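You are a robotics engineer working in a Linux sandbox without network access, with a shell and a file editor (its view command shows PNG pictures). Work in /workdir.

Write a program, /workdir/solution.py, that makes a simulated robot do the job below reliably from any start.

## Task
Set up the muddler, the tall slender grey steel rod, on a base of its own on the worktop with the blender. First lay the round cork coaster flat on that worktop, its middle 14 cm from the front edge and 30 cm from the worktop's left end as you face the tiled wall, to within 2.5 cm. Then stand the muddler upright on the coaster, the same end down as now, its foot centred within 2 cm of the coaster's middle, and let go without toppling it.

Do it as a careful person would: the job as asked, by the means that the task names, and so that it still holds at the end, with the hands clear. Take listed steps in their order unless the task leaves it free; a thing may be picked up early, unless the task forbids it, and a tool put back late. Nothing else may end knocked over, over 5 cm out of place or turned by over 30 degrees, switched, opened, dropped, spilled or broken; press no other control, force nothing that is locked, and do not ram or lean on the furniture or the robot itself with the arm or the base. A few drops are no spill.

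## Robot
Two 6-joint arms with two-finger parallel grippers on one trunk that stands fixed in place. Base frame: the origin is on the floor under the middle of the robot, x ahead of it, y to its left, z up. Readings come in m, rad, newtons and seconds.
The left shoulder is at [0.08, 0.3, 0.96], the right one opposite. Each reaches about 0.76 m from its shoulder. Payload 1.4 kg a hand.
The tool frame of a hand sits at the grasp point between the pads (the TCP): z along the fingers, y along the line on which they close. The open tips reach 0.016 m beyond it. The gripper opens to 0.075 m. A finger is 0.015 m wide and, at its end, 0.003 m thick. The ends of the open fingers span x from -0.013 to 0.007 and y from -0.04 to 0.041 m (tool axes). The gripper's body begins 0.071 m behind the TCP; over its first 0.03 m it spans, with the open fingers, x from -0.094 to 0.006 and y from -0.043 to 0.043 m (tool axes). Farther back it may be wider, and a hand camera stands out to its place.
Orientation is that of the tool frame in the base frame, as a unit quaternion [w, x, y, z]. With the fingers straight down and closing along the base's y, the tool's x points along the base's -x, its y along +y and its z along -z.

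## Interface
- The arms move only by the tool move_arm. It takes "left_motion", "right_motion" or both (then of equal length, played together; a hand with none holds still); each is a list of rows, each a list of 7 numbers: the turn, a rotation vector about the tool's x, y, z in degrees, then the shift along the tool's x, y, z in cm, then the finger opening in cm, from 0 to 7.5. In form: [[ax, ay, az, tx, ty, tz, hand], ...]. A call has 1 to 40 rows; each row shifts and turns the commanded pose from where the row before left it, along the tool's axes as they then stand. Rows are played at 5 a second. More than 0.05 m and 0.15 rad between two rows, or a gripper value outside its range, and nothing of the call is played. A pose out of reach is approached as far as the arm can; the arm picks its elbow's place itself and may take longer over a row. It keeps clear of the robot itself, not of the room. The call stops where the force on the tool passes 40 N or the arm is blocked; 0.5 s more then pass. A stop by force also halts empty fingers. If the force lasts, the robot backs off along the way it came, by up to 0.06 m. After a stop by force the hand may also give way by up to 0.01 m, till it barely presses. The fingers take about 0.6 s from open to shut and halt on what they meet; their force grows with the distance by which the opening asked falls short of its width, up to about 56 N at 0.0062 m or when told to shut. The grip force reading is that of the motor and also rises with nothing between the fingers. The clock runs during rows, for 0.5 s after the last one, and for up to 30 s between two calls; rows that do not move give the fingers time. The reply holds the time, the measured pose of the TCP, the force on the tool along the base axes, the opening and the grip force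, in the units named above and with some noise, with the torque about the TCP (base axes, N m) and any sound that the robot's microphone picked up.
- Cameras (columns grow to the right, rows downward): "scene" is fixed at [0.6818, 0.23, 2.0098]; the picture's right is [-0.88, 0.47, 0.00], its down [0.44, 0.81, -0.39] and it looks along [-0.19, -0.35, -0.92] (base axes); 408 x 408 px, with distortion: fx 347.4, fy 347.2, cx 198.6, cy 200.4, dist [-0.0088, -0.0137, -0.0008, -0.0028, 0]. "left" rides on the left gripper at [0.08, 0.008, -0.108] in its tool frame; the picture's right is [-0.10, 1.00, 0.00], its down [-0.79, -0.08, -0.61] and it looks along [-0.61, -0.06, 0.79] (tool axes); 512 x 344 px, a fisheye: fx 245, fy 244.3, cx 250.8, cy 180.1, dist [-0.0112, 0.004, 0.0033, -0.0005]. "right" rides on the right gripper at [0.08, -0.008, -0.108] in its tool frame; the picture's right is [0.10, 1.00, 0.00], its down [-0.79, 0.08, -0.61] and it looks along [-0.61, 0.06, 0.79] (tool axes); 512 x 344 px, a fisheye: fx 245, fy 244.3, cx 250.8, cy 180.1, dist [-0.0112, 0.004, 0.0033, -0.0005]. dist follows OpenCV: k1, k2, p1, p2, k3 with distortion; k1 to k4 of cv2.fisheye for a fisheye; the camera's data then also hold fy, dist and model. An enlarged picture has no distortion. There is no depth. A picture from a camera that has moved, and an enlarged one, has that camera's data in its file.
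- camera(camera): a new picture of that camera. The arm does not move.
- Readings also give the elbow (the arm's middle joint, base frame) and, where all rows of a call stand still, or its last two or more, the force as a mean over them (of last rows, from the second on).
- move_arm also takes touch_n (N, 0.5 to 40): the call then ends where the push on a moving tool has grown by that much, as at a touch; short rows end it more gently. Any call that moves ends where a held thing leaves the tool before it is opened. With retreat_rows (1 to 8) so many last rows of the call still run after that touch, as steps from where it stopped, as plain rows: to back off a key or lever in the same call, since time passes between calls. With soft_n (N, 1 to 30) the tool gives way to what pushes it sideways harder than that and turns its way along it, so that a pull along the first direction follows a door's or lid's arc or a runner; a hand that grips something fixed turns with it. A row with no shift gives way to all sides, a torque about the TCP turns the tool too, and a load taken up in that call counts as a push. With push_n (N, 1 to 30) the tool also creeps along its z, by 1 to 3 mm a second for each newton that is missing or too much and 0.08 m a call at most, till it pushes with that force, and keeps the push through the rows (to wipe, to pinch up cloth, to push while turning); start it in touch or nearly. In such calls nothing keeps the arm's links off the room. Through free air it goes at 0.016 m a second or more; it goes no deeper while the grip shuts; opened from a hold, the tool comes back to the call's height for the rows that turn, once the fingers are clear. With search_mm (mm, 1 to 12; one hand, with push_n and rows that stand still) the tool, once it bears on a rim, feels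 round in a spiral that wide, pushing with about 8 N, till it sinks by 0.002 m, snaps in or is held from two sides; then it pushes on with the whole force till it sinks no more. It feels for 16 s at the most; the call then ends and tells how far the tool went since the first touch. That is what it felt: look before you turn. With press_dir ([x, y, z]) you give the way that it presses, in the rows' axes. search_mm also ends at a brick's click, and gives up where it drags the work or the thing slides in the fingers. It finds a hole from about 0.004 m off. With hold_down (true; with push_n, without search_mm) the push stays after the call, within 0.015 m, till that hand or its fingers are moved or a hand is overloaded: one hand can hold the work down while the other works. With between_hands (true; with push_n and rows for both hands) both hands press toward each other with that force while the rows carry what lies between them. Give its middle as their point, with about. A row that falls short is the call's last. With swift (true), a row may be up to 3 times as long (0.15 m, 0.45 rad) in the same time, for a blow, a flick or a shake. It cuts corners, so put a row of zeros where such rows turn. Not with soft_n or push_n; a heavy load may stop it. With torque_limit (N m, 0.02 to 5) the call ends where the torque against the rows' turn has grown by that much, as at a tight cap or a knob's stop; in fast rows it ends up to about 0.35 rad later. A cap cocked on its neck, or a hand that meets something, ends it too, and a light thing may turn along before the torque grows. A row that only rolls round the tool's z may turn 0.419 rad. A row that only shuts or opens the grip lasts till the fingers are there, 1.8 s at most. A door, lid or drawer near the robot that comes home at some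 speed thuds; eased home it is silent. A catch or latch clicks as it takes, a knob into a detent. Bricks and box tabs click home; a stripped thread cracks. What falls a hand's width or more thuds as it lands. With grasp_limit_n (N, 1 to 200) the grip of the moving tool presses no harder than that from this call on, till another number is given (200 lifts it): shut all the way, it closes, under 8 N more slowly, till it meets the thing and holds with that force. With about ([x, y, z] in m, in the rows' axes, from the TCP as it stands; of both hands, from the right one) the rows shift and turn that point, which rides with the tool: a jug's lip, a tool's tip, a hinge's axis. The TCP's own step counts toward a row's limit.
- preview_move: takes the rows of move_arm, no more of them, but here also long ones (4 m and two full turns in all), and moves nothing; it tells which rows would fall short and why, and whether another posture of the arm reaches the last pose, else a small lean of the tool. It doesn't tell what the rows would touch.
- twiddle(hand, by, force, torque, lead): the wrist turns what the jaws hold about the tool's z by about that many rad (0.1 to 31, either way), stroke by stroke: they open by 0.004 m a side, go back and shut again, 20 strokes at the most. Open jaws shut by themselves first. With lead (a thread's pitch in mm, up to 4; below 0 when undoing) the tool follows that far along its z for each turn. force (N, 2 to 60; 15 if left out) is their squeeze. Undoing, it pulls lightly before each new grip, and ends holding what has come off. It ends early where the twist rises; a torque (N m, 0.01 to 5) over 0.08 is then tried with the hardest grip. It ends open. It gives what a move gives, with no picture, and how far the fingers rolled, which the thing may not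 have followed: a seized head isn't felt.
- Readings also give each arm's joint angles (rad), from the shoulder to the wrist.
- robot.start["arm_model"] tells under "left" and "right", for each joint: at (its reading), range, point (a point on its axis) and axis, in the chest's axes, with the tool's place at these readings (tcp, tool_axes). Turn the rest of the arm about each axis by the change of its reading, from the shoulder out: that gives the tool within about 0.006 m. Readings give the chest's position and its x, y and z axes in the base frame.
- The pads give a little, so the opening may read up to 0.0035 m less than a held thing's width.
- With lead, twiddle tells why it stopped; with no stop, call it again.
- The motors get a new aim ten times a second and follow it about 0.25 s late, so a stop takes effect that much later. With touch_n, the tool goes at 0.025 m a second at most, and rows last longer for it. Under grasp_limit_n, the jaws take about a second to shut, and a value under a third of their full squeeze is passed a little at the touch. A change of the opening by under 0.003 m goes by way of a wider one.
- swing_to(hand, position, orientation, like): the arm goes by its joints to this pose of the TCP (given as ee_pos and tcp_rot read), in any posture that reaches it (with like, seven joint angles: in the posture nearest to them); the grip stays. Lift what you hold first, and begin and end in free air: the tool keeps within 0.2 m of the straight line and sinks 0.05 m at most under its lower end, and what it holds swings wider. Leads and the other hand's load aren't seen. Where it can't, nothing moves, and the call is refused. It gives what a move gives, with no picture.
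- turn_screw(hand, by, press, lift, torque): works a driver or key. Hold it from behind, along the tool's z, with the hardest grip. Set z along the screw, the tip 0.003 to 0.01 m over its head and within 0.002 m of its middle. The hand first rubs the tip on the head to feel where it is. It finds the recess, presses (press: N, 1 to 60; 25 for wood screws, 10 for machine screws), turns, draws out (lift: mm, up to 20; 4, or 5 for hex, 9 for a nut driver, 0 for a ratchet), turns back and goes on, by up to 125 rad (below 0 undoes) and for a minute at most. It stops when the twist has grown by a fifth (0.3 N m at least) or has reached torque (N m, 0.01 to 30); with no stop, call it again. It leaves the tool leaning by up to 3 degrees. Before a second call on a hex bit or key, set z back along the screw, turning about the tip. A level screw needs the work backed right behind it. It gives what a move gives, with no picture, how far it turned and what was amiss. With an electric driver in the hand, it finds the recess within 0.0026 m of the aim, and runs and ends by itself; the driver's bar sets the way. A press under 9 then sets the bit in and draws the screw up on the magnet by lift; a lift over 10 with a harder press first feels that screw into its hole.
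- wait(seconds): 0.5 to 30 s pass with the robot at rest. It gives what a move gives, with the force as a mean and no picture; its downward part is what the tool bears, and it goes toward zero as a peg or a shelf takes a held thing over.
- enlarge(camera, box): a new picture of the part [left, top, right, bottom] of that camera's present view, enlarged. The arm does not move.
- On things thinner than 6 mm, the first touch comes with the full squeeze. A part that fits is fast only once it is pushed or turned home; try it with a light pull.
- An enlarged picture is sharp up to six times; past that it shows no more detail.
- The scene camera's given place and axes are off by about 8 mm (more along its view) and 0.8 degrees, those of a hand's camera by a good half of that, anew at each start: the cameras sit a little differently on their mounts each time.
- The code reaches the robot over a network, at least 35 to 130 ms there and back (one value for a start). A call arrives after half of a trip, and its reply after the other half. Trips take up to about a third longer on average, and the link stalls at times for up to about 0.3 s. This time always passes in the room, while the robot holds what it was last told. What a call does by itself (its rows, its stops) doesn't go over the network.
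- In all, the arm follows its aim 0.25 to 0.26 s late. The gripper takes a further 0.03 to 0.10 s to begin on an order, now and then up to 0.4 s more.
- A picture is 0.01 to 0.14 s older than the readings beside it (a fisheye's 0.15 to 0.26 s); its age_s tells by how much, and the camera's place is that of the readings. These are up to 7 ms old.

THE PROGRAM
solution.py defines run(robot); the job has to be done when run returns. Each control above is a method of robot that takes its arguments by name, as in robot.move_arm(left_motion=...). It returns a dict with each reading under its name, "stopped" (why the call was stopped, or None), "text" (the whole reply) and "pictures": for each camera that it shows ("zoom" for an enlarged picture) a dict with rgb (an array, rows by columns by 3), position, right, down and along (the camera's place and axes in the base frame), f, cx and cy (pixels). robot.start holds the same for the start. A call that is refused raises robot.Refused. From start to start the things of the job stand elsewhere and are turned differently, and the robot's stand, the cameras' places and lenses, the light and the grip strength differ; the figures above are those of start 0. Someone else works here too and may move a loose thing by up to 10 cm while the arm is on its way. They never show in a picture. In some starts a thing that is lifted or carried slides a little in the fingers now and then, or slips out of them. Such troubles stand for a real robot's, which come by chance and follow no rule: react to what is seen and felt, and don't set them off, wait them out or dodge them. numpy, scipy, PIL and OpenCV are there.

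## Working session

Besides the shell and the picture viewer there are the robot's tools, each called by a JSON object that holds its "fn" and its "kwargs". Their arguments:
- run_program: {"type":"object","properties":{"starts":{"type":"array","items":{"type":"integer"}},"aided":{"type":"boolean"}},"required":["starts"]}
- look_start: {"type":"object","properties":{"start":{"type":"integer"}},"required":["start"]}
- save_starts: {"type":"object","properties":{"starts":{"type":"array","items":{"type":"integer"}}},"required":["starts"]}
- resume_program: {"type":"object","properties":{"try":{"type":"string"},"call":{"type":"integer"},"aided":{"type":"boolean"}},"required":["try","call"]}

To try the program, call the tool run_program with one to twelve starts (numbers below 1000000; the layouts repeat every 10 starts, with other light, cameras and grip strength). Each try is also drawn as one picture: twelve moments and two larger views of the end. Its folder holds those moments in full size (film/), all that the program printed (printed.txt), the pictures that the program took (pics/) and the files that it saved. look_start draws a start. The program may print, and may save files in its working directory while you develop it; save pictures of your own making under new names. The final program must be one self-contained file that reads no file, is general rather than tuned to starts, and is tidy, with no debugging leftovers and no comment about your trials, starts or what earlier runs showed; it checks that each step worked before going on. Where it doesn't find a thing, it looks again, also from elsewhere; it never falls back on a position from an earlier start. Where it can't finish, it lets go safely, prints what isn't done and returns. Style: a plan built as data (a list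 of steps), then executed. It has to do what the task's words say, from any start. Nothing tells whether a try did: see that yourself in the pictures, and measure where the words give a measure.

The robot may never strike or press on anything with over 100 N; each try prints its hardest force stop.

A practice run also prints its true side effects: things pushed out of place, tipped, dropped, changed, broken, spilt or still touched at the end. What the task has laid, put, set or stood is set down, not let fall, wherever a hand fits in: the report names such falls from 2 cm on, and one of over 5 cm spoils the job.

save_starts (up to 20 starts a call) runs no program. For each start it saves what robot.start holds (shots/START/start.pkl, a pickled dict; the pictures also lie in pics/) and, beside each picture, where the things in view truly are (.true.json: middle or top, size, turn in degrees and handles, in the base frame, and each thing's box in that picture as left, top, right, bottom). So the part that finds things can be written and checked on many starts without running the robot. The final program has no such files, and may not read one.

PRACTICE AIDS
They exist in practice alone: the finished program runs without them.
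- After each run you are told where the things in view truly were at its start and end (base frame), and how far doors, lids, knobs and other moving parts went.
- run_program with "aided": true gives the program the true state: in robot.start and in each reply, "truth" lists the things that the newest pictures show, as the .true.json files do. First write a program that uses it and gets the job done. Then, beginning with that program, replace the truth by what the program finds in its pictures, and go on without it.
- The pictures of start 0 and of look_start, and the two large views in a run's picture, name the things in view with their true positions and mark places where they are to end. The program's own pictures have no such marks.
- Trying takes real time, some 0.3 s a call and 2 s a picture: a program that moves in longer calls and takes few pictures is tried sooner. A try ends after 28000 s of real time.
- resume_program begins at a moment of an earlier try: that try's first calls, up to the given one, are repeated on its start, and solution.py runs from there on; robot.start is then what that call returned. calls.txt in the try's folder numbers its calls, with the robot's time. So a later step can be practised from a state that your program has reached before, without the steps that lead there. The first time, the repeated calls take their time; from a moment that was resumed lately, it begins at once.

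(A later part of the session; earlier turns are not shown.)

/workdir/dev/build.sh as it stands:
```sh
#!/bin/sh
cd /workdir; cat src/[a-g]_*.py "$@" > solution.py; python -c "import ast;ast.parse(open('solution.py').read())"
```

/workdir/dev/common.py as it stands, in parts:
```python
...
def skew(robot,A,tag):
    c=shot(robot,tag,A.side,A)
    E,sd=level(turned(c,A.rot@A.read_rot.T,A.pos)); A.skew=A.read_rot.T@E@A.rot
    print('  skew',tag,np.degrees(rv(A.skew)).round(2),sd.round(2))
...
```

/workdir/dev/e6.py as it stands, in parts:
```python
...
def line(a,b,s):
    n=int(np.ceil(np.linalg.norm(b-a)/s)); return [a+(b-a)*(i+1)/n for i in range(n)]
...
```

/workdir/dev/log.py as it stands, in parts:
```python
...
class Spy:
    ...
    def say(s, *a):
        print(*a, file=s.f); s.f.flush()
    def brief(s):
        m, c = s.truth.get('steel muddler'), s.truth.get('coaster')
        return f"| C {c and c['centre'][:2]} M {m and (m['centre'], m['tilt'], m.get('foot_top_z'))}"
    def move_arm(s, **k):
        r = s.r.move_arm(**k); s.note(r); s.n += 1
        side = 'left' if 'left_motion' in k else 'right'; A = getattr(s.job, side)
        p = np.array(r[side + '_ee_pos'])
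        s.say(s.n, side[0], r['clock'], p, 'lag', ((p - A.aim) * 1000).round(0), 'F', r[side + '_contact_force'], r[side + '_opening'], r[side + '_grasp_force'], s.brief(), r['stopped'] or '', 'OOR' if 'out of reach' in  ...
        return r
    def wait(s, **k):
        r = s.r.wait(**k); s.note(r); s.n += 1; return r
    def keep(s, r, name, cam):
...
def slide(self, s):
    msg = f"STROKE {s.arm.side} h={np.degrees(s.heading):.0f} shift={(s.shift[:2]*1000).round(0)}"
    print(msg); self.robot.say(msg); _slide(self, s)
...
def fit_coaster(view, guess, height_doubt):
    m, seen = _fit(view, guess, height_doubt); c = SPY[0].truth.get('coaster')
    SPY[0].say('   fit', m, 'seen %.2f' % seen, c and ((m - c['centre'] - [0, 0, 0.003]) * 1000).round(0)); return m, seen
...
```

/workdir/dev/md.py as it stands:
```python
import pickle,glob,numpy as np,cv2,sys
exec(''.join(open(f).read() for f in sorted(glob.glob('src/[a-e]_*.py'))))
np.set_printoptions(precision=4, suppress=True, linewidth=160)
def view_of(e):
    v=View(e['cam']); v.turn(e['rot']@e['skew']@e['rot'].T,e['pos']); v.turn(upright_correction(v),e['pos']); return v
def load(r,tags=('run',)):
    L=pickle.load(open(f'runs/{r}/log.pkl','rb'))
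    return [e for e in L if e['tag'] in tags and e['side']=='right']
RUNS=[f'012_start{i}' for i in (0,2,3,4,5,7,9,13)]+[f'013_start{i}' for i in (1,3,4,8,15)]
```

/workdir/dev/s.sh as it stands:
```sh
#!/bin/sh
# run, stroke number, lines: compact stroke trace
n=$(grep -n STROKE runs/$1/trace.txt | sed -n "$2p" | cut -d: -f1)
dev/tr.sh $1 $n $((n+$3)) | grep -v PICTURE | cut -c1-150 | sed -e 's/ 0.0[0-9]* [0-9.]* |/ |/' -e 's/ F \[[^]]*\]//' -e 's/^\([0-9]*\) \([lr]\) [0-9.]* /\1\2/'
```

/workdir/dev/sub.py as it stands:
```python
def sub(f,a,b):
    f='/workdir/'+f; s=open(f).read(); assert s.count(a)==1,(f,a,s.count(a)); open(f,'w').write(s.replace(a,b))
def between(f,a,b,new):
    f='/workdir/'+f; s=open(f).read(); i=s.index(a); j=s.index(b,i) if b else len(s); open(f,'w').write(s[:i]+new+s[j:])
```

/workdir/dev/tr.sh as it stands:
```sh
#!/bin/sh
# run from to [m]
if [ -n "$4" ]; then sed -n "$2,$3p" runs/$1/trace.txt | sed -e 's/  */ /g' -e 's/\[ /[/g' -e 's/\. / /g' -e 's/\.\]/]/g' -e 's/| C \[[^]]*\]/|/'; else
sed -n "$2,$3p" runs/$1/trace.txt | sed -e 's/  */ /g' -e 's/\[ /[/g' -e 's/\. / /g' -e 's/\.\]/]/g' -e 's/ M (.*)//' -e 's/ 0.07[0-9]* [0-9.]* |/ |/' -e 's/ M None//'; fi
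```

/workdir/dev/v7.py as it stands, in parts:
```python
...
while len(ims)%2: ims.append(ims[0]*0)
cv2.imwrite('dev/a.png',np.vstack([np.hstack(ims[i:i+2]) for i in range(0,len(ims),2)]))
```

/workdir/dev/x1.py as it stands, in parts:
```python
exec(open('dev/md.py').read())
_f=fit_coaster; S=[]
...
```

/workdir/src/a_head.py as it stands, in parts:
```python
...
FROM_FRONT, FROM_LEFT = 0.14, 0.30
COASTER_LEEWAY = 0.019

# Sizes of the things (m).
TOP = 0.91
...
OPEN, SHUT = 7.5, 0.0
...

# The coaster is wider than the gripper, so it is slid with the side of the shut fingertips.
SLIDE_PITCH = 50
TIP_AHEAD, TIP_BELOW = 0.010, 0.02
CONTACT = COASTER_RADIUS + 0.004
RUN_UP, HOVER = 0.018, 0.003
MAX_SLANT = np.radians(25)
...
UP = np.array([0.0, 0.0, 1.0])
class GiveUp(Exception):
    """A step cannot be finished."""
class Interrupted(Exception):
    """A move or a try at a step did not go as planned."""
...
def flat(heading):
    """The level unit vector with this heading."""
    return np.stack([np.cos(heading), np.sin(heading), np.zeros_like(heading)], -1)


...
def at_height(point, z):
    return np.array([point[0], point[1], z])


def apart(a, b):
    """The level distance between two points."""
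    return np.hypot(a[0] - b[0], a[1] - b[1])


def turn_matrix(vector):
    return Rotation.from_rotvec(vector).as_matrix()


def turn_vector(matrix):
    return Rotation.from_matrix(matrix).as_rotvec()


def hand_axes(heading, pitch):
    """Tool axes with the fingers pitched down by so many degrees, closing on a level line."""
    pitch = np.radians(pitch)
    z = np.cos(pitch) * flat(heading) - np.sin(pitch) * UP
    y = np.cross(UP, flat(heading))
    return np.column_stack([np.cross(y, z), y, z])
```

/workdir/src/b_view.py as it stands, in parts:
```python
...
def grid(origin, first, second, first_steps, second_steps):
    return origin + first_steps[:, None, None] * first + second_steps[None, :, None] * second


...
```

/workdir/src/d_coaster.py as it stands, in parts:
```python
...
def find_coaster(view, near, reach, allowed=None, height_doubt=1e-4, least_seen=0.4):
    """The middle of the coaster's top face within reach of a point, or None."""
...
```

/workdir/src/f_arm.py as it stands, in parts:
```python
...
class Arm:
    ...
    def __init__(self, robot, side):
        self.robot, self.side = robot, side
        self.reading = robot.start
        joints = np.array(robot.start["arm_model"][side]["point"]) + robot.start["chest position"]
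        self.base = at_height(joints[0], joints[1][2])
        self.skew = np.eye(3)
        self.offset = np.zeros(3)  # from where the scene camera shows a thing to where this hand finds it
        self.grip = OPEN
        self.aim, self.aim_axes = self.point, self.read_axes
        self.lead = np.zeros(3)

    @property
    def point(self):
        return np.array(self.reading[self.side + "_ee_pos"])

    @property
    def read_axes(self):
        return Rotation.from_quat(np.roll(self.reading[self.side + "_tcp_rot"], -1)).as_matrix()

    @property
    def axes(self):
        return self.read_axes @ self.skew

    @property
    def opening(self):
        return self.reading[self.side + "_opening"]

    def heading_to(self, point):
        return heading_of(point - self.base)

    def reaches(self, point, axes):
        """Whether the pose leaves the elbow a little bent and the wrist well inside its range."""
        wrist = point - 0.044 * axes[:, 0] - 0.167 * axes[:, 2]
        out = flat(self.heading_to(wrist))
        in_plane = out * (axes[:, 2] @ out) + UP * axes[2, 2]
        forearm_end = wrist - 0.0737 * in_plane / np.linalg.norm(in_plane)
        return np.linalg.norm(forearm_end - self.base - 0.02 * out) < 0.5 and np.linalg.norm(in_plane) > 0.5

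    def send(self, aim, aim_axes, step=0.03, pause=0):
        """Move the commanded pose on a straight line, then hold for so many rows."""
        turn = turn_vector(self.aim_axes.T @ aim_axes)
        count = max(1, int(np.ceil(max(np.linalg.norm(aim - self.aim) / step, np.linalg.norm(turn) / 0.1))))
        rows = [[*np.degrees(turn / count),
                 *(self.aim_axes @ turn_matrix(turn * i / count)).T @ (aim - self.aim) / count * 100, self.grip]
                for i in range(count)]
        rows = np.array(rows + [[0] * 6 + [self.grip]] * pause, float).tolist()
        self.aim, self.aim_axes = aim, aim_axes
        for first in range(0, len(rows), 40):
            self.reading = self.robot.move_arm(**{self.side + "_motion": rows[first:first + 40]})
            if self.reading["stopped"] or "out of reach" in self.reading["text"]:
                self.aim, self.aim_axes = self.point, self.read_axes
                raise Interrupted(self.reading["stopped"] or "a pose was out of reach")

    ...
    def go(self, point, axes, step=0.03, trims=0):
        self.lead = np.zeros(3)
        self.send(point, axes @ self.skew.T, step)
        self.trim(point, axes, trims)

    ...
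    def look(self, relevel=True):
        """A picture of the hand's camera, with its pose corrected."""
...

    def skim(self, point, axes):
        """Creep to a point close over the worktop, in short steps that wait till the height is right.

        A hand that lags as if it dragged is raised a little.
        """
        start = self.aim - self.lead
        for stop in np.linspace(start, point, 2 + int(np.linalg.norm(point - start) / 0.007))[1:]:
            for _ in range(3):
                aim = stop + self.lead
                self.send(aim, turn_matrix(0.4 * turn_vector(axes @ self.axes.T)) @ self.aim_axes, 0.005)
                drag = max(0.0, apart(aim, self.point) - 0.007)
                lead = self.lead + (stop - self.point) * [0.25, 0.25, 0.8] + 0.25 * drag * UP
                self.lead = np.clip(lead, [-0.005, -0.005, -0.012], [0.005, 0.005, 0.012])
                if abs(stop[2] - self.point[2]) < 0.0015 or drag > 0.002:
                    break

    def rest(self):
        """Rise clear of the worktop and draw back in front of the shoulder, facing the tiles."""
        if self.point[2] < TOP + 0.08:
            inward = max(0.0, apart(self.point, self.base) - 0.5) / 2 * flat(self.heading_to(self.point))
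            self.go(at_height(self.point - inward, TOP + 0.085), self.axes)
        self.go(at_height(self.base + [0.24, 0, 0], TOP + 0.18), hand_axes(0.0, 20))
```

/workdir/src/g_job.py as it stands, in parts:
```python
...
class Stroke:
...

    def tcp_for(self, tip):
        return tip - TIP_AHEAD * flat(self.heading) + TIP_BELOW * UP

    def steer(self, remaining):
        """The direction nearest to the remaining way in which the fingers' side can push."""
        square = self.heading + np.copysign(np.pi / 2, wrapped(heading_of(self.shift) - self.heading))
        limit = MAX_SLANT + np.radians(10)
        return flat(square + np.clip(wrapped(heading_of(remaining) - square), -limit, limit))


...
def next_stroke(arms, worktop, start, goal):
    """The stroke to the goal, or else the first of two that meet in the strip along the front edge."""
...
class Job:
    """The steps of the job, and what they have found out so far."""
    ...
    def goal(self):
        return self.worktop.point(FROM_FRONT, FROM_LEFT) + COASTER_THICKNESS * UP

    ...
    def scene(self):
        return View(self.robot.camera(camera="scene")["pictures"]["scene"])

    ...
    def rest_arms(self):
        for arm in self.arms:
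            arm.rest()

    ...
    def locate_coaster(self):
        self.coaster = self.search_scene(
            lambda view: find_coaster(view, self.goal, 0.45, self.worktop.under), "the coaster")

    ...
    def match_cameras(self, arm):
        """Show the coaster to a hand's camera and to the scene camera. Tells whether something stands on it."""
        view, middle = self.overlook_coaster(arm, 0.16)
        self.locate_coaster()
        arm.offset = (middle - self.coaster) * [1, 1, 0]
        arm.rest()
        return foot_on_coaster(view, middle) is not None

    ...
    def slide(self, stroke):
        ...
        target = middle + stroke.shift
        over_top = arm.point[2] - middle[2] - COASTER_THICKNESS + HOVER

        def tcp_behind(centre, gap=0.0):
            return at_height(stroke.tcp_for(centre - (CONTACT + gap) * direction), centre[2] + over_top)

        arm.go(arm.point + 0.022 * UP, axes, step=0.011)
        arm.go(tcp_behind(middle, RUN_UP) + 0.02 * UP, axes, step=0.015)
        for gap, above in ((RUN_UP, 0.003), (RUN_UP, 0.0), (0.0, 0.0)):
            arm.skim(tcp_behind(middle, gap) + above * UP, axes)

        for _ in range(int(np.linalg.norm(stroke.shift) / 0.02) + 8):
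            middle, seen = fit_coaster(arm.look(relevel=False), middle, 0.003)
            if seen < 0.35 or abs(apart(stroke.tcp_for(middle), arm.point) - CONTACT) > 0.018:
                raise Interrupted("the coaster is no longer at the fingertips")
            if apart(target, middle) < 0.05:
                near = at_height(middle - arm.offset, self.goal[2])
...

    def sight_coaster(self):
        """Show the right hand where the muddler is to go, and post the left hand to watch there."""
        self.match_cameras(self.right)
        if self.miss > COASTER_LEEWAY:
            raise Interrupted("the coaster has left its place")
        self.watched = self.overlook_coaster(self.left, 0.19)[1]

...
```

```bash
cd /workdir && python - <<'EOF'
import pickle,numpy as np
s=pickle.load(open('shots/0/start.pkl','rb'))
np.set_printoptions(precision=3,suppress=True,linewidth=160)
for k,v in s['arm_model']['left'].items(): print(k,np.array(v).tolist())
EOF
cat > dev/e7.py <<'EOF'

import pickle
def run(robot):
    LOG=[]; rng=np.random.default_rng(1)
    job=Job(robot); job.rest_arms()
    for A in job.arms:
        sgn=1 if A.side=='left' else -1
        for centre,h in ((np.array([0.42,0.12*sgn,1.06]),-0.3*sgn),):
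            ax=hand_axes(h,50); A.grip=SHUT
            A.go(centre,ax)
            off=np.zeros(6)
            for leg in range(14):
                to=np.append(rng.uniform(-0.03,0.03,3),rng.uniform(-0.08,0.08,3))
                for k in range(1,6):
                    o=off+(to-off)*k/5
                    A.send(centre+o[:3],turn_matrix(o[3:])@ax,0.02)
                    LOG.append(dict(side=A.side,q=A.reading[A.side+'_joint angles'],p=A.point,R=A.read_axes,aim=A.aim,aimR=A.aim_axes))
                off=to
            A.rest()
    pickle.dump((robot.start['arm_model'],robot.start['chest position'],LOG),open('fr.pkl','wb'))
EOF
dev/build.sh dev/e7.py
```

```text
at [-0.00524, 0.46461, 0.0, 1.62543, 1.04528, 1.57725, -0.00471]
range [[-2.58309, 3.01942], [-1.53589, 2.05949], [0.0, 0.0], [0.03491, 3.05433], [-1.53589, 1.53589], [0.03491, 3.10669], [-2.05949, 2.05949]]
point [[0.06, 0.3, -0.0409], [0.08, 0.3001, 0.0], [0.08, 0.3001, 0.0], [0.1983, 0.3007, 0.236], [0.4408, 0.302, 0.1665], [0.4807, 0.3022, 0.0928], [0.4414, 0.3022, 0.0572]]
axis [[0.0, 0.0, -1.0], [-0.0053, 1.0, 0.0], [0.0, 0.0, 0.0], [-0.0053, 1.0, 0.0], [-0.0053, 1.0, 0.0], [1.0, 0.0053, 0.0062], [-0.0061, -0.0065, 1.0]]
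slides [False, False, False, False, False, False, False]
tcp [0.3983, 0.3031, -0.074]
tool_axes [[-1.0, -0.0006, -0.0061], [-0.0007, 1.0, 0.0065], [0.0061, 0.0065, -1.0]]
```

{"fn": "run_program", "kwargs": {"starts": [27,28,3], "aided": true}}

```text
start 27: the program ran to its end; ended at 128 s after 148 calls; force stops 0; side effects: none; picture: runs/018_start27/film.png
truly, at the start (base frame, m): coaster middle [0.453, -0.029, 0.913], turned -23.0 degrees; left back bar worktop top [0.688, -0.073, 0.91], turned -90.0 degrees; steel muddler middle [0.675, -0.155, 1.012], turned -126.0 degrees; sponge middle [0.49, -0.23, 0.926]; blender speed dial middle [0.619, 0.004, 0.995], turned to 0.0 degrees (shut 0.0, open 120.0); blender middle [0.71, 0.02, 0.985], turned -80.0 degrees
truly, at the end (base frame, m): coaster middle [0.453, -0.029, 0.913], turned -23.0 degrees; left back bar worktop top [0.688, -0.073, 0.91], turned -90.0 degrees; steel muddler middle [0.675, -0.155, 1.012], turned -126.0 degrees; sponge middle [0.49, -0.23, 0.926]; blender speed dial middle [0.619, 0.004, 0.995], turned to 0.0 degrees (shut 0.0, open 120.0)
truly, parts that move: blender speed dial turns from 0 (shut) to 120 (open) degrees: 0 at the start, 0 to 0 on the way, 0 at the end

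start 28: the program ran to its end; ended at 132 s after 148 calls; force stops 0; side effects: none; picture: runs/018_start28/film.png
truly, at the start (base frame, m): coaster middle [0.565, 0.207, 0.913], turned 100.0 degrees; left back bar worktop top [0.738, -0.023, 0.91], turned -90.0 degrees; steel muddler middle [0.716, -0.307, 1.012], turned 160.0 degrees; sponge middle [0.54, -0.18, 0.926]
truly, at the end (base frame, m): coaster middle [0.565, 0.207, 0.913], turned 100.0 degrees; left back bar worktop top [0.738, -0.023, 0.91], turned -90.0 degrees; steel muddler middle [0.716, -0.307, 1.012], turned 160.0 degrees; sponge middle [0.54, -0.18, 0.926]
truly, parts that move: blender speed dial turns from 0 (shut) to 120 (open) degrees: 0 at the start, 0 to 0 on the way, 0 at the end

start 3: the program ran to its end; ended at 128 s after 146 calls; force stops 0; side effects: none; picture: runs/018_start3/film.png
truly, at the start (base frame, m): coaster middle [0.377, 0.234, 0.913], turned 180.0 degrees; left back bar worktop top [0.638, -0.023, 0.91], turned -90.0 degrees; steel muddler middle [0.683, -0.154, 1.012], turned 130.0 degrees; sponge middle [0.44, -0.18, 0.926]; blender speed dial middle [0.569, 0.054, 0.995], turned to 0.0 degrees (shut 0.0, open 120.0); blender middle [0.66, 0.07, 0.985], turned -80.0 degrees; blender jug middle [0.664, 0.045, 1.163], turned -80.0 degrees
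truly, at the end (base frame, m): coaster middle [0.377, 0.234, 0.913], turned 180.0 degrees; left back bar worktop top [0.638, -0.023, 0.91], turned -90.0 degrees; steel muddler middle [0.683, -0.154, 1.012], turned 130.0 degrees; sponge middle [0.44, -0.18, 0.926]; blender speed dial middle [0.569, 0.054, 0.995], turned to 0.0 degrees (shut 0.0, open 120.0); blender jug middle [0.664, 0.045, 1.163], turned -80.0 degrees; blender middle [0.66, 0.07, 0.985], turned -80.0 degrees
truly, parts that move: blender speed dial turns from 0 (shut) to 120 (open) degrees: 0 at the start, 0 to 0 on the way, 0 at the end
```

```bash
cd /workdir && cat > dev/t11.py <<'EOF'
exec(open('dev/md.py').read())
import matplotlib; matplotlib.use('Agg'); import matplotlib.pyplot as plt
J6=[0,1,3,4,5,6]
def jac(model,chest,q,p):
    R=np.eye(3); t=np.array(chest,float); cols=[]
    for j in J6:
        a=np.array(model['axis'][j]); pt=np.array(model['point'][j]); A=R@a; P=R@pt+t
        cols.append(np.r_[np.cross(A,p-P),A])
        T=turn_matrix(a*(q[j]-model['at'][j])); t=t+R@(pt-T@pt); R=R@T
    return np.array(cols).T
fig,ax=plt.subplots(3,6,figsize=(18,9))
for i,s in enumerate((27,28,3)):
    M,chest,L=pickle.load(open(f'runs/018_start{s}/fr.pkl','rb'))
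    for side,c in (('left','b'),('right','r')):
        X=[e for e in L if e['side']==side]
        E=np.array([np.linalg.solve(jac(M[side],chest,e['q'],e['p']),np.r_[e['aim']-e['p'],turn_vector(e['aimR']@e['R'].T)]) for e in X])
        Q=np.array([np.array(e['q'])[J6] for e in X]); dq=np.diff(Q,axis=0)
        for j in range(6): ax[i,j].plot(dq[:,j],E[1:,j],c+'.'); ax[i,j].grid(True)
        print(s,side,'up',np.array([np.median(E[1:,j][dq[:,j]>0.003]) for j in range(6)]),'dn',np.array([np.median(E[1:,j][dq[:,j]<-0.003]) for j in range(6)]))
print(jac(M['right'],chest,X[0]['q'],X[0]['p']).round(2))
plt.tight_layout(); plt.savefig('dev/a.png',dpi=80)
EOF
python dev/t11.py
```

```text
Traceback (most recent call last):
  File "/workdir/dev/t11.py", line 2, in <module>
    import matplotlib; matplotlib.use('Agg'); import matplotlib.pyplot as plt
    ^^^^^^^^^^^^^^^^^
ModuleNotFoundError: No module named 'matplotlib'
```

View /workdir/dev/a.png

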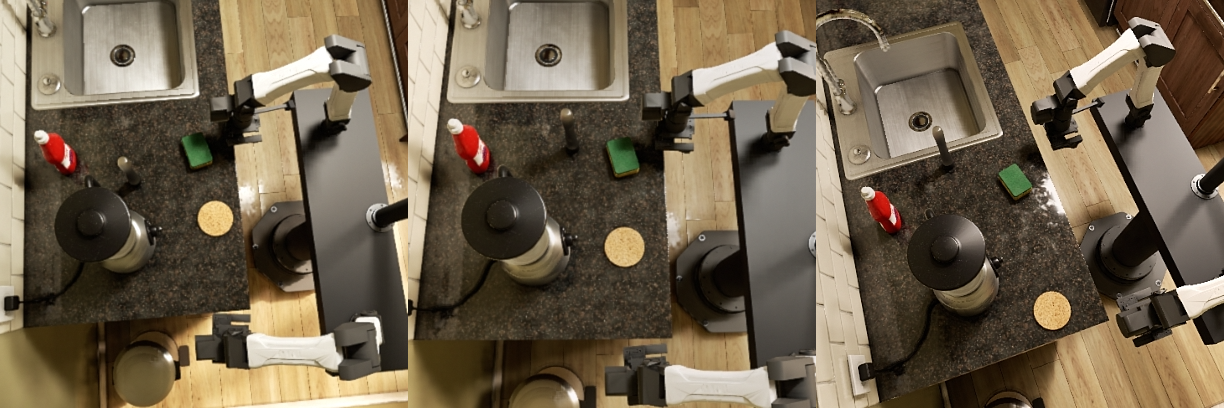

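```bash
cd /workdir && python - <<'EOF'
s=open('dev/t11.py').read()
s=s.replace("import matplotlib; matplotlib.use('Agg'); import matplotlib.pyplot as plt\n","")
s=s.replace("fig,ax=plt.subplots(3,6,figsize=(18,9))","im=np.full((3*240,6*240,3),255,np.uint8)\nfor i in range(3):\n    for j in range(6):\n        for k in range(-3,4): cv2.line(im,(j*240+5,i*240+120+k*30),(j*240+235,i*240+120+k*30),(0,0,0) if k==0 else (220,220,220))\n        cv2.line(im,(j*240+120,i*240+5),(j*240+120,i*240+235),(0,0,0))")
s=s.replace("for j in range(6): ax[i,j].plot(dq[:,j],E[1:,j],c+'.'); ax[i,j].grid(True)","for j in range(6):\n            for a,b in zip(dq[:,j],E[1:,j]): cv2.circle(im,(int(j*240+120+np.clip(a*2500,-115,115)),int(i*240+120-np.clip(b*3000,-115,115))),2,(255,0,0) if c=='b' else (0,0,255),-1)")
s=s.replace("plt.tight_layout(); plt.savefig('dev/a.png',dpi=80)","cv2.imwrite('dev/a.png',im)")
open('dev/t11.py','w').write(s)
EOF
python dev/t11.py
```

```text
27 left up [0.0031 0.0096 0.0062 0.0102 0.0058 0.006 ] dn [-0.0033 -0.0092 -0.0119 -0.0046 -0.0055 -0.0061]
27 right up [0.0027 0.0106 0.003  0.0086 0.0029 0.0031] dn [-0.006  -0.0104 -0.0136 -0.0052 -0.006  -0.0061]
28 left up [0.0037 0.0102 0.0071 0.0114 0.0077 0.0071] dn [-0.0031 -0.0101 -0.0143 -0.0068 -0.0031 -0.0041]
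28 right up [0.003  0.0116 0.0045 0.0087 0.0037 0.0034] dn [-0.0054 -0.0081 -0.015  -0.0076 -0.0061 -0.007 ]
3 left up [0.0025 0.0098 0.0051 0.008  0.0056 0.0056] dn [-0.0062 -0.0098 -0.0116 -0.0059 -0.007  -0.0033]
3 right up [0.0023 0.0132 0.0031 0.0098 0.0042 0.0053] dn [-0.0057 -0.0074 -0.0136 -0.0061 -0.0074 -0.0055]
[[-0.18  0.09 -0.14 -0.19  0.07 -0.01]
 [ 0.36  0.05 -0.08 -0.1  -0.15  0.04]
 [ 0.   -0.38 -0.37 -0.12  0.01 -0.  ]
 [ 0.   -0.47 -0.47 -0.47 -0.68  0.62]
 [ 0.    0.88  0.88  0.88 -0.36  0.18]
 [ 1.    0.   -0.   -0.   -0.64 -0.76]]
```

View /workdir/dev/a.png

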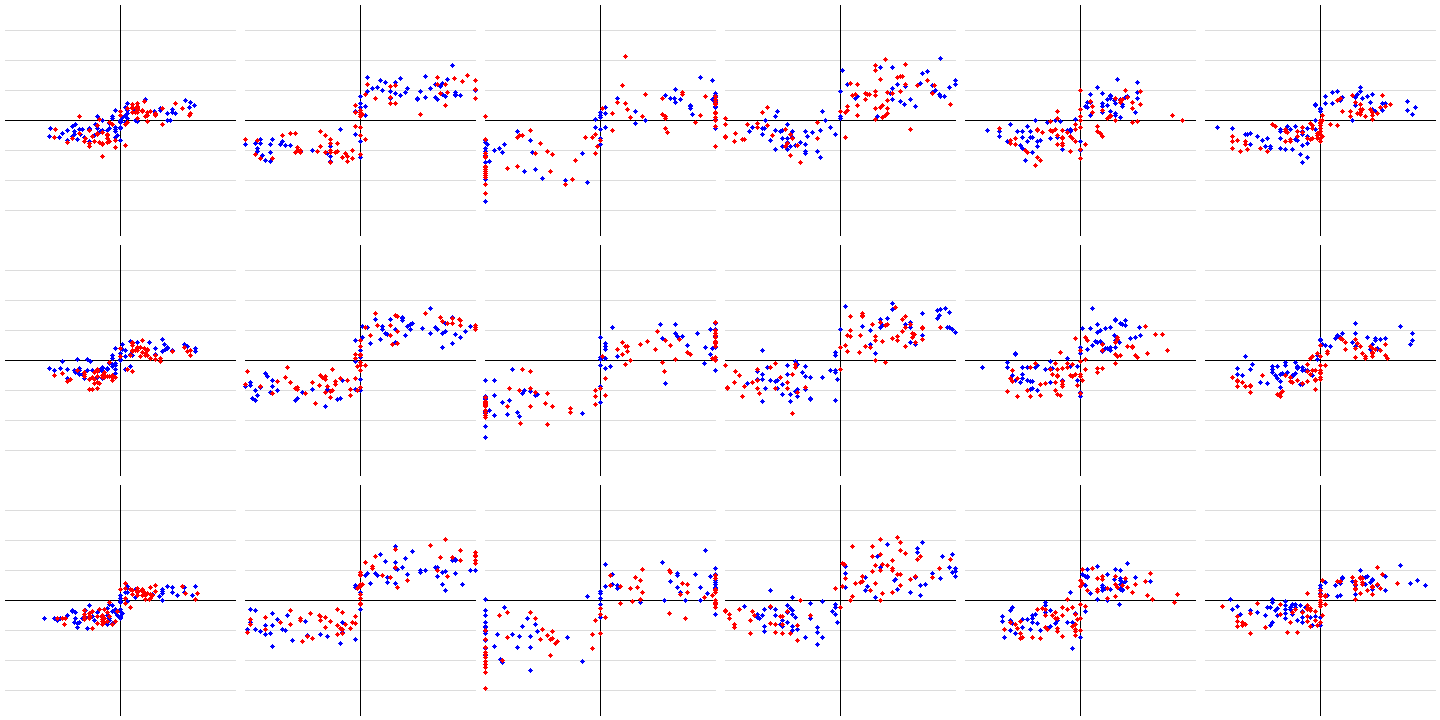

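```bash
cd /workdir && dev/s.sh 017_start27 4 82 | tail -48; echo; dev/s.sh 017_start28 1 175 | tail -32
```

```text
250r[0.4788 0.0682 0.9537] lag [1 -3 5] | C [0.515, -0.008] 
251r[0.4786 0.0686 0.9493] lag [1 -3 5] | C [0.515, -0.008] 
252r[0.4792 0.0699 0.9466] lag [2 -2 7] | C [0.515, -0.008] 
253r[0.4788 0.0693 0.944 ] lag [2 -2 6] | C [0.515, -0.008] 
254r[0.4778 0.0692 0.9396] lag [1 -3 5] | C [0.515, -0.008] 
255r[0.4778 0.0693 0.9392] lag [1 -3 3] | C [0.515, -0.008] 
256r[0.4783 0.0688 0.9397] lag [1 -3 2] | C [0.515, -0.008] 
257r[0.48 0.0677 0.9395] lag [2 1 1] | C [0.515, -0.008] 
258r[0.4801 0.0664 0.9398] lag [2 7 0] | C [0.515, -0.008] 
259r[0.4803 0.0593 0.9401] lag [1 8 -1] | C [0.515, -0.008] 
 fit [0.4994 0.0018 0.9361] seen 0.78 [-16 10 20]
262r[0.481 0.0533 0.9396] lag [0 8 -2] | C [0.515, -0.008] 
263r[0.4847 0.0428 0.9396] lag [2 6 -4] | C [0.517, -0.012] 
264r[0.4832 0.0391 0.9401] lag [0 3 -5] | C [0.518, -0.015] 
265r[0.4827 0.0386 0.9394] lag [-0 2 -7] | C [0.518, -0.015] 
266r[0.4853 0.0314 0.9433] lag [-0 1 -6] | C [0.521, -0.02] 
 fit [0.5083 -0.0116 0.9357] seen 0.72 [-13 8 20]
 fit [0.5012 -0.0228 0.916 ] seen 0.65 [-20 -3 0]
270r[0.4899 0.0272 0.9434] lag [0 1 -6] | C [0.524, -0.025] 
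271r[0.4931 0.0236 0.943 ] lag [-1 1 -5] | C [0.526, -0.029] 
272r[0.4977 0.0183 0.9431] lag [-1 -0 -4] | C [0.53, -0.034] 
 fit [0.5166 -0.026 0.9356] seen 0.76 [-13 8 20]
 fit [0.5104 -0.037 0.916 ] seen 0.65 [-20 -3 0]
276r[0.5031 0.0155 0.9441] lag [0 1 -3] | C [0.532, -0.038] 
277r[0.5059 0.0114 0.9437] lag [-1 0 -2] | C [0.535, -0.042] 
278r[0.5092 0.0073 0.9432] lag [-2 -1 -1] | C [0.537, -0.046] 
279r[0.5126 0.0036 0.9443] lag [-3 -1 1] | C [0.539, -0.05] 
280r[0.5141 0.0044 0.9445] lag [-2 -1 3] | C [0.539, -0.05] 
281r[0.5153 0.0054 0.9432] lag [-1 0 3] | C [0.539, -0.05] 
 fit [0.5248 -0.0425 0.9357] seen 0.79 [-14 8 20]
 fit [0.5202 -0.0537 0.916 ] seen 0.58 [-19 -4 0]
285r[0.5185 0.0011 0.9435] lag [-2 0 4] | C [0.541, -0.055] 
286r[0.5229 -0.0044 0.9421] lag [-1 -1 3] | C [0.544, -0.061] 
287r[0.5257 -0.0078 0.9413] lag [-2 0 2] | C [0.545, -0.065] 
288r[0.5306 -0.0129 0.9424] lag [-1 0 3] | C [0.547, -0.07] 
 fit [0.5324 -0.0626 0.9357] seen 0.79 [-15 7 20]
 fit [0.5277 -0.0729 0.916 ] seen 0.00 [-19 -3 -0]
292r[0.5342 -0.0156 0.9421] lag [-1 1 3] | C [0.548, -0.073] 
293r[0.539 -0.0186 0.9422] lag [-0 1 3] | C [0.548, -0.076] 
294r[0.5428 -0.0229 0.9425] lag [-0 0 3] | C [0.549, -0.08] 
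 fit [0.5348 -0.0732 0.9355] seen 0.82 [-14 7 20]
 fit [0.5391 -0.1135 0.916 ] seen 0.10 [-10 -33 -0]
298r[0.5391 -0.0164 0.9724] lag [1 -3 -0] | C [0.549, -0.08] 
299r[0.5181 -0.0304 0.9915] lag [3 0 -3] | C [0.549, -0.08] 
300r[0.3015 -0.3013 1.0933] lag [2 -1 3] | C [0.549, -0.08] 
 fit [0.5299 -0.0821 0.916 ] seen 1.00 [-19 -2 0]
coaster off [29 -8] true [31 -7]
STROKE right h=30 shift=[-19 33]

146r[0.6203 -0.0849 0.9316] lag [-2 1 -6] | C [0.597, -0.02] 
147r[0.6203 -0.0849 0.9315] lag [-2 1 -8] | C [0.597, -0.02] 
148r[0.6202 -0.0848 0.9337] lag [-2 1 -8] | C [0.597, -0.02] 
149r[0.62 -0.082 0.9363] lag [-0 -2 -6] | C [0.597, -0.02] 
150r[0.6199 -0.0815 0.9363] lag [0 -2 -4] | C [0.597, -0.02] 
151r[0.6186 -0.0814 0.9368] lag [-1 -2 -2] | C [0.597, -0.02] 
152r[0.6166 -0.0757 0.9351] lag [-0 -2 -1] | C [0.597, -0.02] 
153r[0.6141 -0.0712 0.931 ] lag [0 -4 -5] | C [0.597, -0.02] 
154r[0.6136 -0.0703 0.9311] lag [-0 -4 -7] | C [0.597, -0.02] 
155r[0.6137 -0.0701 0.9342] lag [0 -4 -7] | C [0.597, -0.02] 
 fit [0.6 -0.0131 0.9227] seen 0.68 [3 7 7]
 fit [0.5994 -0.0346 0.916 ] seen 0.86 [2 -15 0]
159r[0.6114 -0.0634 0.9361] lag [-0 -2 -5] | C [0.597, -0.019] 
160r[0.6114 -0.0634 0.9361] lag [-0 -2 -3] | C [0.597, -0.019] 
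161r[0.6111 -0.0636 0.9334] lag [-1 -2 -4] | C [0.597, -0.019] 
162r[0.61 -0.0604 0.934 ] lag [-0 -4 -4] | C [0.596, -0.016] 
163r[0.6077 -0.0553 0.9342] lag [-0 -5 -3] | C [0.594, -0.011] 
164r[0.6052 -0.0484 0.9349] lag [-1 -4 -2] | C [0.591, -0.005] 
 fit [0.5945 0.0028 0.9227] seen 0.71 [4 7 7]
 fit [0.5932 -0.0179 0.916 ] seen 0.79 [2 -14 -0]
168r[0.605 -0.0413 0.9415] lag [-0 -3 5] | C [0.591, -0.003] 
169r[0.6051 -0.041 0.9391] lag [0 -2 8] | C [0.591, -0.003] 
170r[0.6052 -0.0411 0.9367] lag [0 -2 10] | C [0.591, -0.003] 
171r[0.6049 -0.0395 0.9366] lag [1 -6 12] | C [0.591, -0.003] 
172r[0.6065 -0.0366 0.937 ] lag [3 -3 15] | C [0.591, -0.002] 
173r[0.607 -0.0359 0.937 ] lag [5 -3 15] | C [0.591, -0.002] 
174r[0.606 -0.0327 0.9368] lag [6 -5 15] | C [0.591, -0.001] 
175r[0.606 -0.0321 0.9371] lag [7 -5 16] | C [0.591, -0.001] 
176r[0.6058 -0.0316 0.9365] lag [7 -5 15] | C [0.591, -0.001] 
 fit [0.5919 0.0051 0.923 ] seen 0.92 [1 6 7]
 fit [0.5832 0.0034 0.916 ] seen 0.21 [-8 4 -0]
180r[0.6057 -0.0315 0.9369] lag [11 -4 15] | C [0.591, -0.001] 
```

```bash
cd /workdir && cat > dev/t12.py <<'EOF'
exec(open('dev/md.py').read())
import re
def nums(s): return np.array([float(x) for x in re.findall(r'-?\d+\.?\d*(?:e-?\d+)?',s)])
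ALL=[]
for r in sorted(sum((glob.glob('runs/'+p) for p in sys.argv[1:]),[])):
    lines=open(r+'/trace.txt').read().split('\n'); st=None; out=[]
    def flush():
        if st and st['E']:
            E=np.array(st['E'])*1000; w=E[:,3]; m=(E[:,:3]*w[:,None]).sum(0)/w.sum(); ALL.append([st['side']=='left',st['sg'],*m,w.sum()])
            print(r[5:],st['side'][0],'h%3d'%st['h'],'sg%2d'%st['sg'],'ahead %5.1f side %5.1f slant %4.0f'%tuple(m),'|',E[:,0].round().astype(int).tolist()[:12])
    for i,l in enumerate(lines):
        if l.startswith('STROKE'):
            flush(); n=nums(l); h=np.radians(n[0]); st=dict(side=l.split()[1],h=n[0],sg=np.sign(n[1:]@[-np.sin(h),np.cos(h)]),E=[],prev=None)
        elif re.match(r'\d+ [lr] ',l): p=nums(l[l.index('['):l.index(']')])
        elif st and f"PICTURE {st['side']} {st['side']} slide" in l and 'fit' in lines[i+1]:
            f=nums(lines[i+1]); c=nums(l[l.index('| C'):l.index(' M ')]); cur=(p[:2],f[:2],c)
            if st['prev'] is not None and len(c):
                vp,vc=cur[0]-st['prev'][0],c-st['prev'][2]
                if np.linalg.norm(vc)>0.009 and f[3]>0.6:
                    n=vc-0.31*vp*min(1,1.1*np.linalg.norm(vc)/np.linalg.norm(vp)); n/=np.linalg.norm(n); h=np.radians(st['h']); a=np.array([np.cos(h),np.sin(h)]); b=st['sg']*np.array([-a[1],a[0]])
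                    rel=(cur[1]-cur[0]+st['prev'][1]-st['prev'][0])/2
                    st['E'].append([(rel-0.05*n)@a,(cur[1]-cur[0]-0.05*n)@b,np.degrees(np.arcsin(n@a))/1000,np.linalg.norm(vc)])
            st['prev']=cur
    flush()
A=np.array(ALL)
for s in (1,0):
    for g in (-1,1):
        X=A[(A[:,0]==s)&(A[:,1]==g)]
        if len(X): print('left' if s else 'right',g,len(X),X[:,2:5].mean(0).round(1),X[:,2:5].std(0).round(1))
print(np.polyfit(A[:,4],A[:,2],1))
EOF
python dev/t12.py '015_*' '016_*' '017_*'
```

```text
015_start1 l h 20 sg-1 ahead   9.4 side  -1.6 slant    3 | [9, 7, 10, 9, 7, 12, 10, 5, 7, 6, 16, 16]
015_start4 r h 20 sg-1 ahead   7.8 side   7.3 slant    0 | [14, 9, 1, 6, 11]
015_start5 l h  5 sg-1 ahead   8.7 side   2.8 slant    4 | [15, 13, 7, 3, 8, 8, 9, 6, 6, 11, 9]
016_start20 l h  5 sg-1 ahead  12.4 side  10.9 slant   10 | [17, 12, 11, 10, 12, 10, 14, 15, 11]
016_start22 l h 10 sg-1 ahead   5.3 side   5.3 slant   11 | [6, 10, 5, 5, 6, 7, 0, 6, 5, -1]
016_start22 r h 40 sg 1 ahead   9.4 side   8.0 slant   -1 | [7, 13]
016_start22 r h 20 sg-1 ahead   0.9 side   0.5 slant    4 | [1]
016_start23 l h 20 sg-1 ahead  12.2 side   5.6 slant    3 | [13, 12, 15, 10, 13, 10, 13, 11]
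016_start25 l h-15 sg-1 ahead   2.4 side   5.0 slant    2 | [2, 5, 8, 1, 2, 0, 3, 0, -1, 3]
016_start26 l h 10 sg-1 ahead   4.9 side   9.1 slant    4 | [8, 13, 6, 4, 2, 3, 3, 4, 1, 4]
016_start26 r h 40 sg 1 ahead  12.5 side   4.2 slant   -6 | [11, 15]
016_start26 r h 25 sg-1 ahead   9.8 side   3.1 slant   -5 | [10]
016_start27 l h-40 sg 1 ahead  21.9 side  -6.6 slant  -13 | [22]
016_start28 l h  0 sg-1 ahead   4.0 side  -7.4 slant    9 | [4]
016_start28 l h  0 sg-1 ahead   5.1 side  10.5 slant    1 | [9, 6, 4, 5, 5, 5, 2, 3]
016_start29 r h 25 sg-1 ahead   4.1 side  -0.3 slant    0 | [2, 3, 3, 4, 8]
017_start23 l h 15 sg-1 ahead  14.9 side   6.4 slant    3 | [16, 14, 17, 13, 10, 9, 13, 12, 16, 16, 15, 16]
017_start23 l h-30 sg 1 ahead   5.8 side  -1.2 slant   -1 | [6]
017_start27 r h 35 sg-1 ahead  -7.1 side   0.3 slant   28 | [-6, -8]
017_start27 r h 30 sg-1 ahead  -4.5 side  -2.7 slant   17 | [-5, -6, -2]
017_start27 r h 10 sg-1 ahead  -3.4 side  -0.4 slant    8 | [-9, -2, -1, -5, 1]
017_start27 r h 30 sg 1 ahead   6.1 side   9.4 slant    8 | [9, 2]
017_start27 r h 40 sg 1 ahead -11.2 side   7.2 slant   29 | [-11]
017_start27 l h-30 sg-1 ahead   7.0 side  -1.0 slant    2 | [7]
017_start27 l h-30 sg-1 ahead  19.4 side   9.8 slant    2 | [22, 17]
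017_start27 r h 25 sg 1 ahead  13.4 side  10.7 slant    8 | [13]
017_start28 l h  0 sg-1 ahead   3.1 side  10.0 slant    3 | [-3, -3, 12, 8, 3, 1, -1]
017_start28 r h 25 sg 1 ahead   7.6 side   1.1 slant    5 | [8]
017_start28 r h 25 sg 1 ahead  11.3 side   0.3 slant    0 | [11]
017_start28 l h-20 sg-1 ahead  12.7 side  16.7 slant   20 | [12, 14]
017_start28 r h 10 sg 1 ahead   8.5 side  -2.5 slant    1 | [8, -1, 18]
017_start37 r h 40 sg-1 ahead   8.6 side   3.7 slant   12 | [9]
017_start48 l h  0 sg-1 ahead   7.0 side   0.4 slant    1 | [7, 11, 5, 5, 7, 12, 4, 10, 8, 4, 7, 7]
017_start49 r h 25 sg-1 ahead   2.1 side  -1.2 slant    8 | [-2, 4, 6]
017_start49 r h  5 sg-1 ahead   3.9 side   0.7 slant    7 | [-1, 9]
left -1 15 [8.6 5.5 5.2] [4.7 5.9 4.9]
left 1 2 [13.9 -3.9 -6.9] [8.  2.7 5.7]
right -1 10 [2.2 1.1 7.9] [5.5 2.7 9. ]
right 1 8 [7.2 4.8 5.4] [7.3 4.4 9.9]
[-0.5174  9.4919]
```

```bash
cd /workdir && python - <<'EOF'
exec(open('dev/sub.py').read())
sub('src/a_head.py','''# The coaster is wider''','''# How far each joint trails its command (rad): always, and against its motion.
JOINT_SAG = np.array([-0.0007, 0.0008, -0.004, 0.0017, 0.0, 0.0])
JOINT_FRICTION = np.array([0.0035, 0.0095, 0.0085, 0.007, 0.005, 0.005])

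# The coaster is wider''')
sub('src/a_head.py','TIP_AHEAD, TIP_BELOW = 0.010, 0.02','TIP_AHEAD, TIP_BELOW = 0.008, 0.02')
sub('src/a_head.py','RUN_UP, HOVER = 0.018, 0.003','RUN_UP, RIM_GAP, PUSH, HOVER = 0.018, 0.006, 0.022, 0.003')
sub('src/f_arm.py','''        joints = np.array(robot.start["arm_model"][side]["point"]) + robot.start["chest position"]
        self.base = at_height(joints[0], joints[1][2])
''','''        self.model = robot.start["arm_model"][side]
        self.pivots = np.array(self.model["point"]) + robot.start["chest position"]
        self.base = at_height(self.pivots[0], self.pivots[1][2])
''')
sub('src/f_arm.py','''        self.lead = np.zeros(3)

    @property
    def point''','''        self.tip = np.array([TIP_AHEAD, 0.0, 0.0])  # where the shut fingertips push: ahead of and beside the TCP
        self.lift = 0.0

    @property
    def point''')
sub('src/f_arm.py','''        self.lead = np.zeros(3)
        self.send(point, axes @''','''        self.lift = 0.0
        self.send(point, axes @''')
sub('src/f_arm.py','''    def send(self''','''    def jacobian(self):
        """How the tool shifts and turns as each joint turns."""
        turn, origin, columns = np.eye(3), np.zeros(3), []
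        angles = np.subtract(self.reading[self.side + "_joint angles"], self.model["at"])
        for axis, pivot, angle in zip(np.array(self.model["axis"]), self.pivots, angles):
            if axis.any():
                columns.append(np.append(np.cross(turn @ axis, self.point - origin - turn @ pivot), turn @ axis))
                step = turn_matrix(angle * axis)
                turn, origin = turn @ step, origin + turn @ (pivot - step @ pivot)
        return np.column_stack(columns)

    def send(self''')
between('src/f_arm.py','    def skim(','    def rest(','''    def skim(self, point, axes):
        """Creep to a point close over the worktop, leading each joint by as much as it will trail.

        A hand that lags all the same, as if it dragged, is raised a little.
        """
        steps = 1 + int(apart(point, self.point) / 0.008)
        for stop in np.linspace(at_height(self.point, point[2]), point, steps + 1)[1:]:
            jacobian = self.jacobian()
            turns = np.linalg.solve(jacobian, np.append(stop - self.point, turn_vector(axes @ self.axes.T)))
            lead = jacobian @ (JOINT_SAG + JOINT_FRICTION * np.tanh(turns / 0.002))
            self.send(stop + lead[:3] + self.lift * UP, turn_matrix(lead[3:]) @ axes @ self.skew.T, 0.01)
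            drag = max(0.0, apart(stop, self.point) - 0.003)
            self.lift = np.clip(self.lift + 0.3 * (stop[2] - self.point[2]) + 0.4 * drag, -0.003, 0.006)

''')
between('src/g_job.py','    def tcp_for(','    def steer(','''    @property
    def frame(self):
        """The level axes of the hand: ahead, to the left and up."""
        return turn_matrix(self.heading * UP)

    def tcp_for(self, tip):
        return tip - self.frame @ self.arm.tip + TIP_BELOW * UP

    def learn(self, direction, surprise):
        """Correct the place of the fingertips: a coaster that veers off to one side was pushed on its other."""
        along = (surprise @ direction) * direction
        change = self.frame.T @ (0.6 * along - 0.8 * (surprise - along)) * [1, 1, 0]
        self.arm.tip = np.clip(self.arm.tip + np.clip(change, -0.004, 0.004), [-0.008, -0.01, 0], [0.02, 0.01, 0])

''')
between('src/g_job.py','        for gap, above in','    def sight_coaster(','''        for above in (0.012, 0.006, 0.002, 0.0):
            arm.skim(tcp_behind(middle, RUN_UP) + above * UP, axes)

        for _ in range(int(np.linalg.norm(stroke.shift) / PUSH) + 5):
            push = min(PUSH, 0.9 * (target - middle) @ direction)
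            if push < 0.003 or not arm.reaches(tcp_behind(middle, -push), axes):
                break
            arm.skim(tcp_behind(middle, -push), axes)
            expected = middle + (arm.point - tcp_behind(middle)) @ direction * direction
            middle, seen = fit_coaster(arm.look(relevel=False), expected, 0.002)
            if seen < 0.35 or apart(middle, expected) > 0.018:
                raise Interrupted("the coaster is no longer at the fingertips")
            stroke.learn(direction, middle - expected)
            if apart(target, middle) < 0.05:
                near = at_height(middle - arm.offset, self.goal[2])
                overhead = find_coaster(self.scene(), near, 0.03, least_seen=0.6)
                if overhead is not None:
                    target = middle + self.coaster + stroke.shift - overhead
            if (target - middle) @ direction > 0.008:
                direction = stroke.steer(target - middle)
                if apart(arm.point, tcp_behind(middle)) > 0.004:
                    arm.skim(tcp_behind(middle, RIM_GAP), axes)
        arm.go(arm.point - 0.012 * direction - 0.01 * flat(stroke.heading) + 0.03 * UP, axes, step=0.01)

    def lay_coaster(self):
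        matched = False
        for strokes in range(STROKES + 1):
            self.locate_coaster()
            if self.miss < min(0.012 + 0.001 * strokes, COASTER_LEEWAY):
                return
            if strokes == STROKES:
                raise GiveUp("the coaster does not come to its place")
            try:
                if not matched:
                    occupied, matched = self.match_cameras(self.left), True
                    self.right.offset = self.left.offset
                stroke = None if occupied else next_stroke(self.arms, self.worktop, self.coaster, self.goal)
                if stroke is None and self.miss < COASTER_LEEWAY:
                    return
                if stroke is None:
                    raise GiveUp("something stands on the coaster" if occupied else "the coaster is out of reach")
                self.slide(stroke)
                stroke.arm.rest()
            except Interrupted as reason:
                print("Looking for the coaster again:", reason)
                matched = False
                self.rest_arms()

''')
sub('src/a_head.py','COASTER_LEEWAY = 0.019\n','COASTER_LEEWAY = 0.019\nSTROKES = 14\n')
sub('dev/log.py',"        p = np.array(r[side + '_ee_pos'])\n","""        p = np.array(r[side + '_ee_pos'])
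        import sys; fr = sys._getframe(2)
        if fr.f_code.co_name == 'skim':
            s.say(s.n, side[0], r['clock'], p, 'err', ((p - fr.f_locals['stop']) * 1000).round(1), 'lift %.1f' % (A.lift * 1000), 'tip', (A.tip[:2] * 1000).round(0), s.brief(), r['stopped'] or '', 'OOR' if 'out of reach' in r['text'] else ''); return r
""")
EOF
dev/build.sh dev/log.py; sed -n '/def slide/,/def lay_coaster/p' src/g_job.py | head -16
```

```text
    def slide(self, stroke):
        """Lower the fingertips beside the coaster and steer it along by what the cameras show."""
        arm, axes, direction = stroke.arm, stroke.axes, stroke.direction
        middle = self.touch_coaster(stroke)
        target = middle + stroke.shift
        over_top = arm.point[2] - middle[2] - COASTER_THICKNESS + HOVER

        def tcp_behind(centre, gap=0.0):
            return at_height(stroke.tcp_for(centre - (CONTACT + gap) * direction), centre[2] + over_top)

        arm.go(arm.point + 0.022 * UP, axes, step=0.011)
        arm.go(tcp_behind(middle, RUN_UP) + 0.02 * UP, axes, step=0.015)
        for above in (0.012, 0.006, 0.002, 0.0):
            arm.skim(tcp_behind(middle, RUN_UP) + above * UP, axes)

        for _ in range(int(np.linalg.norm(stroke.shift) / PUSH) + 5):
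```

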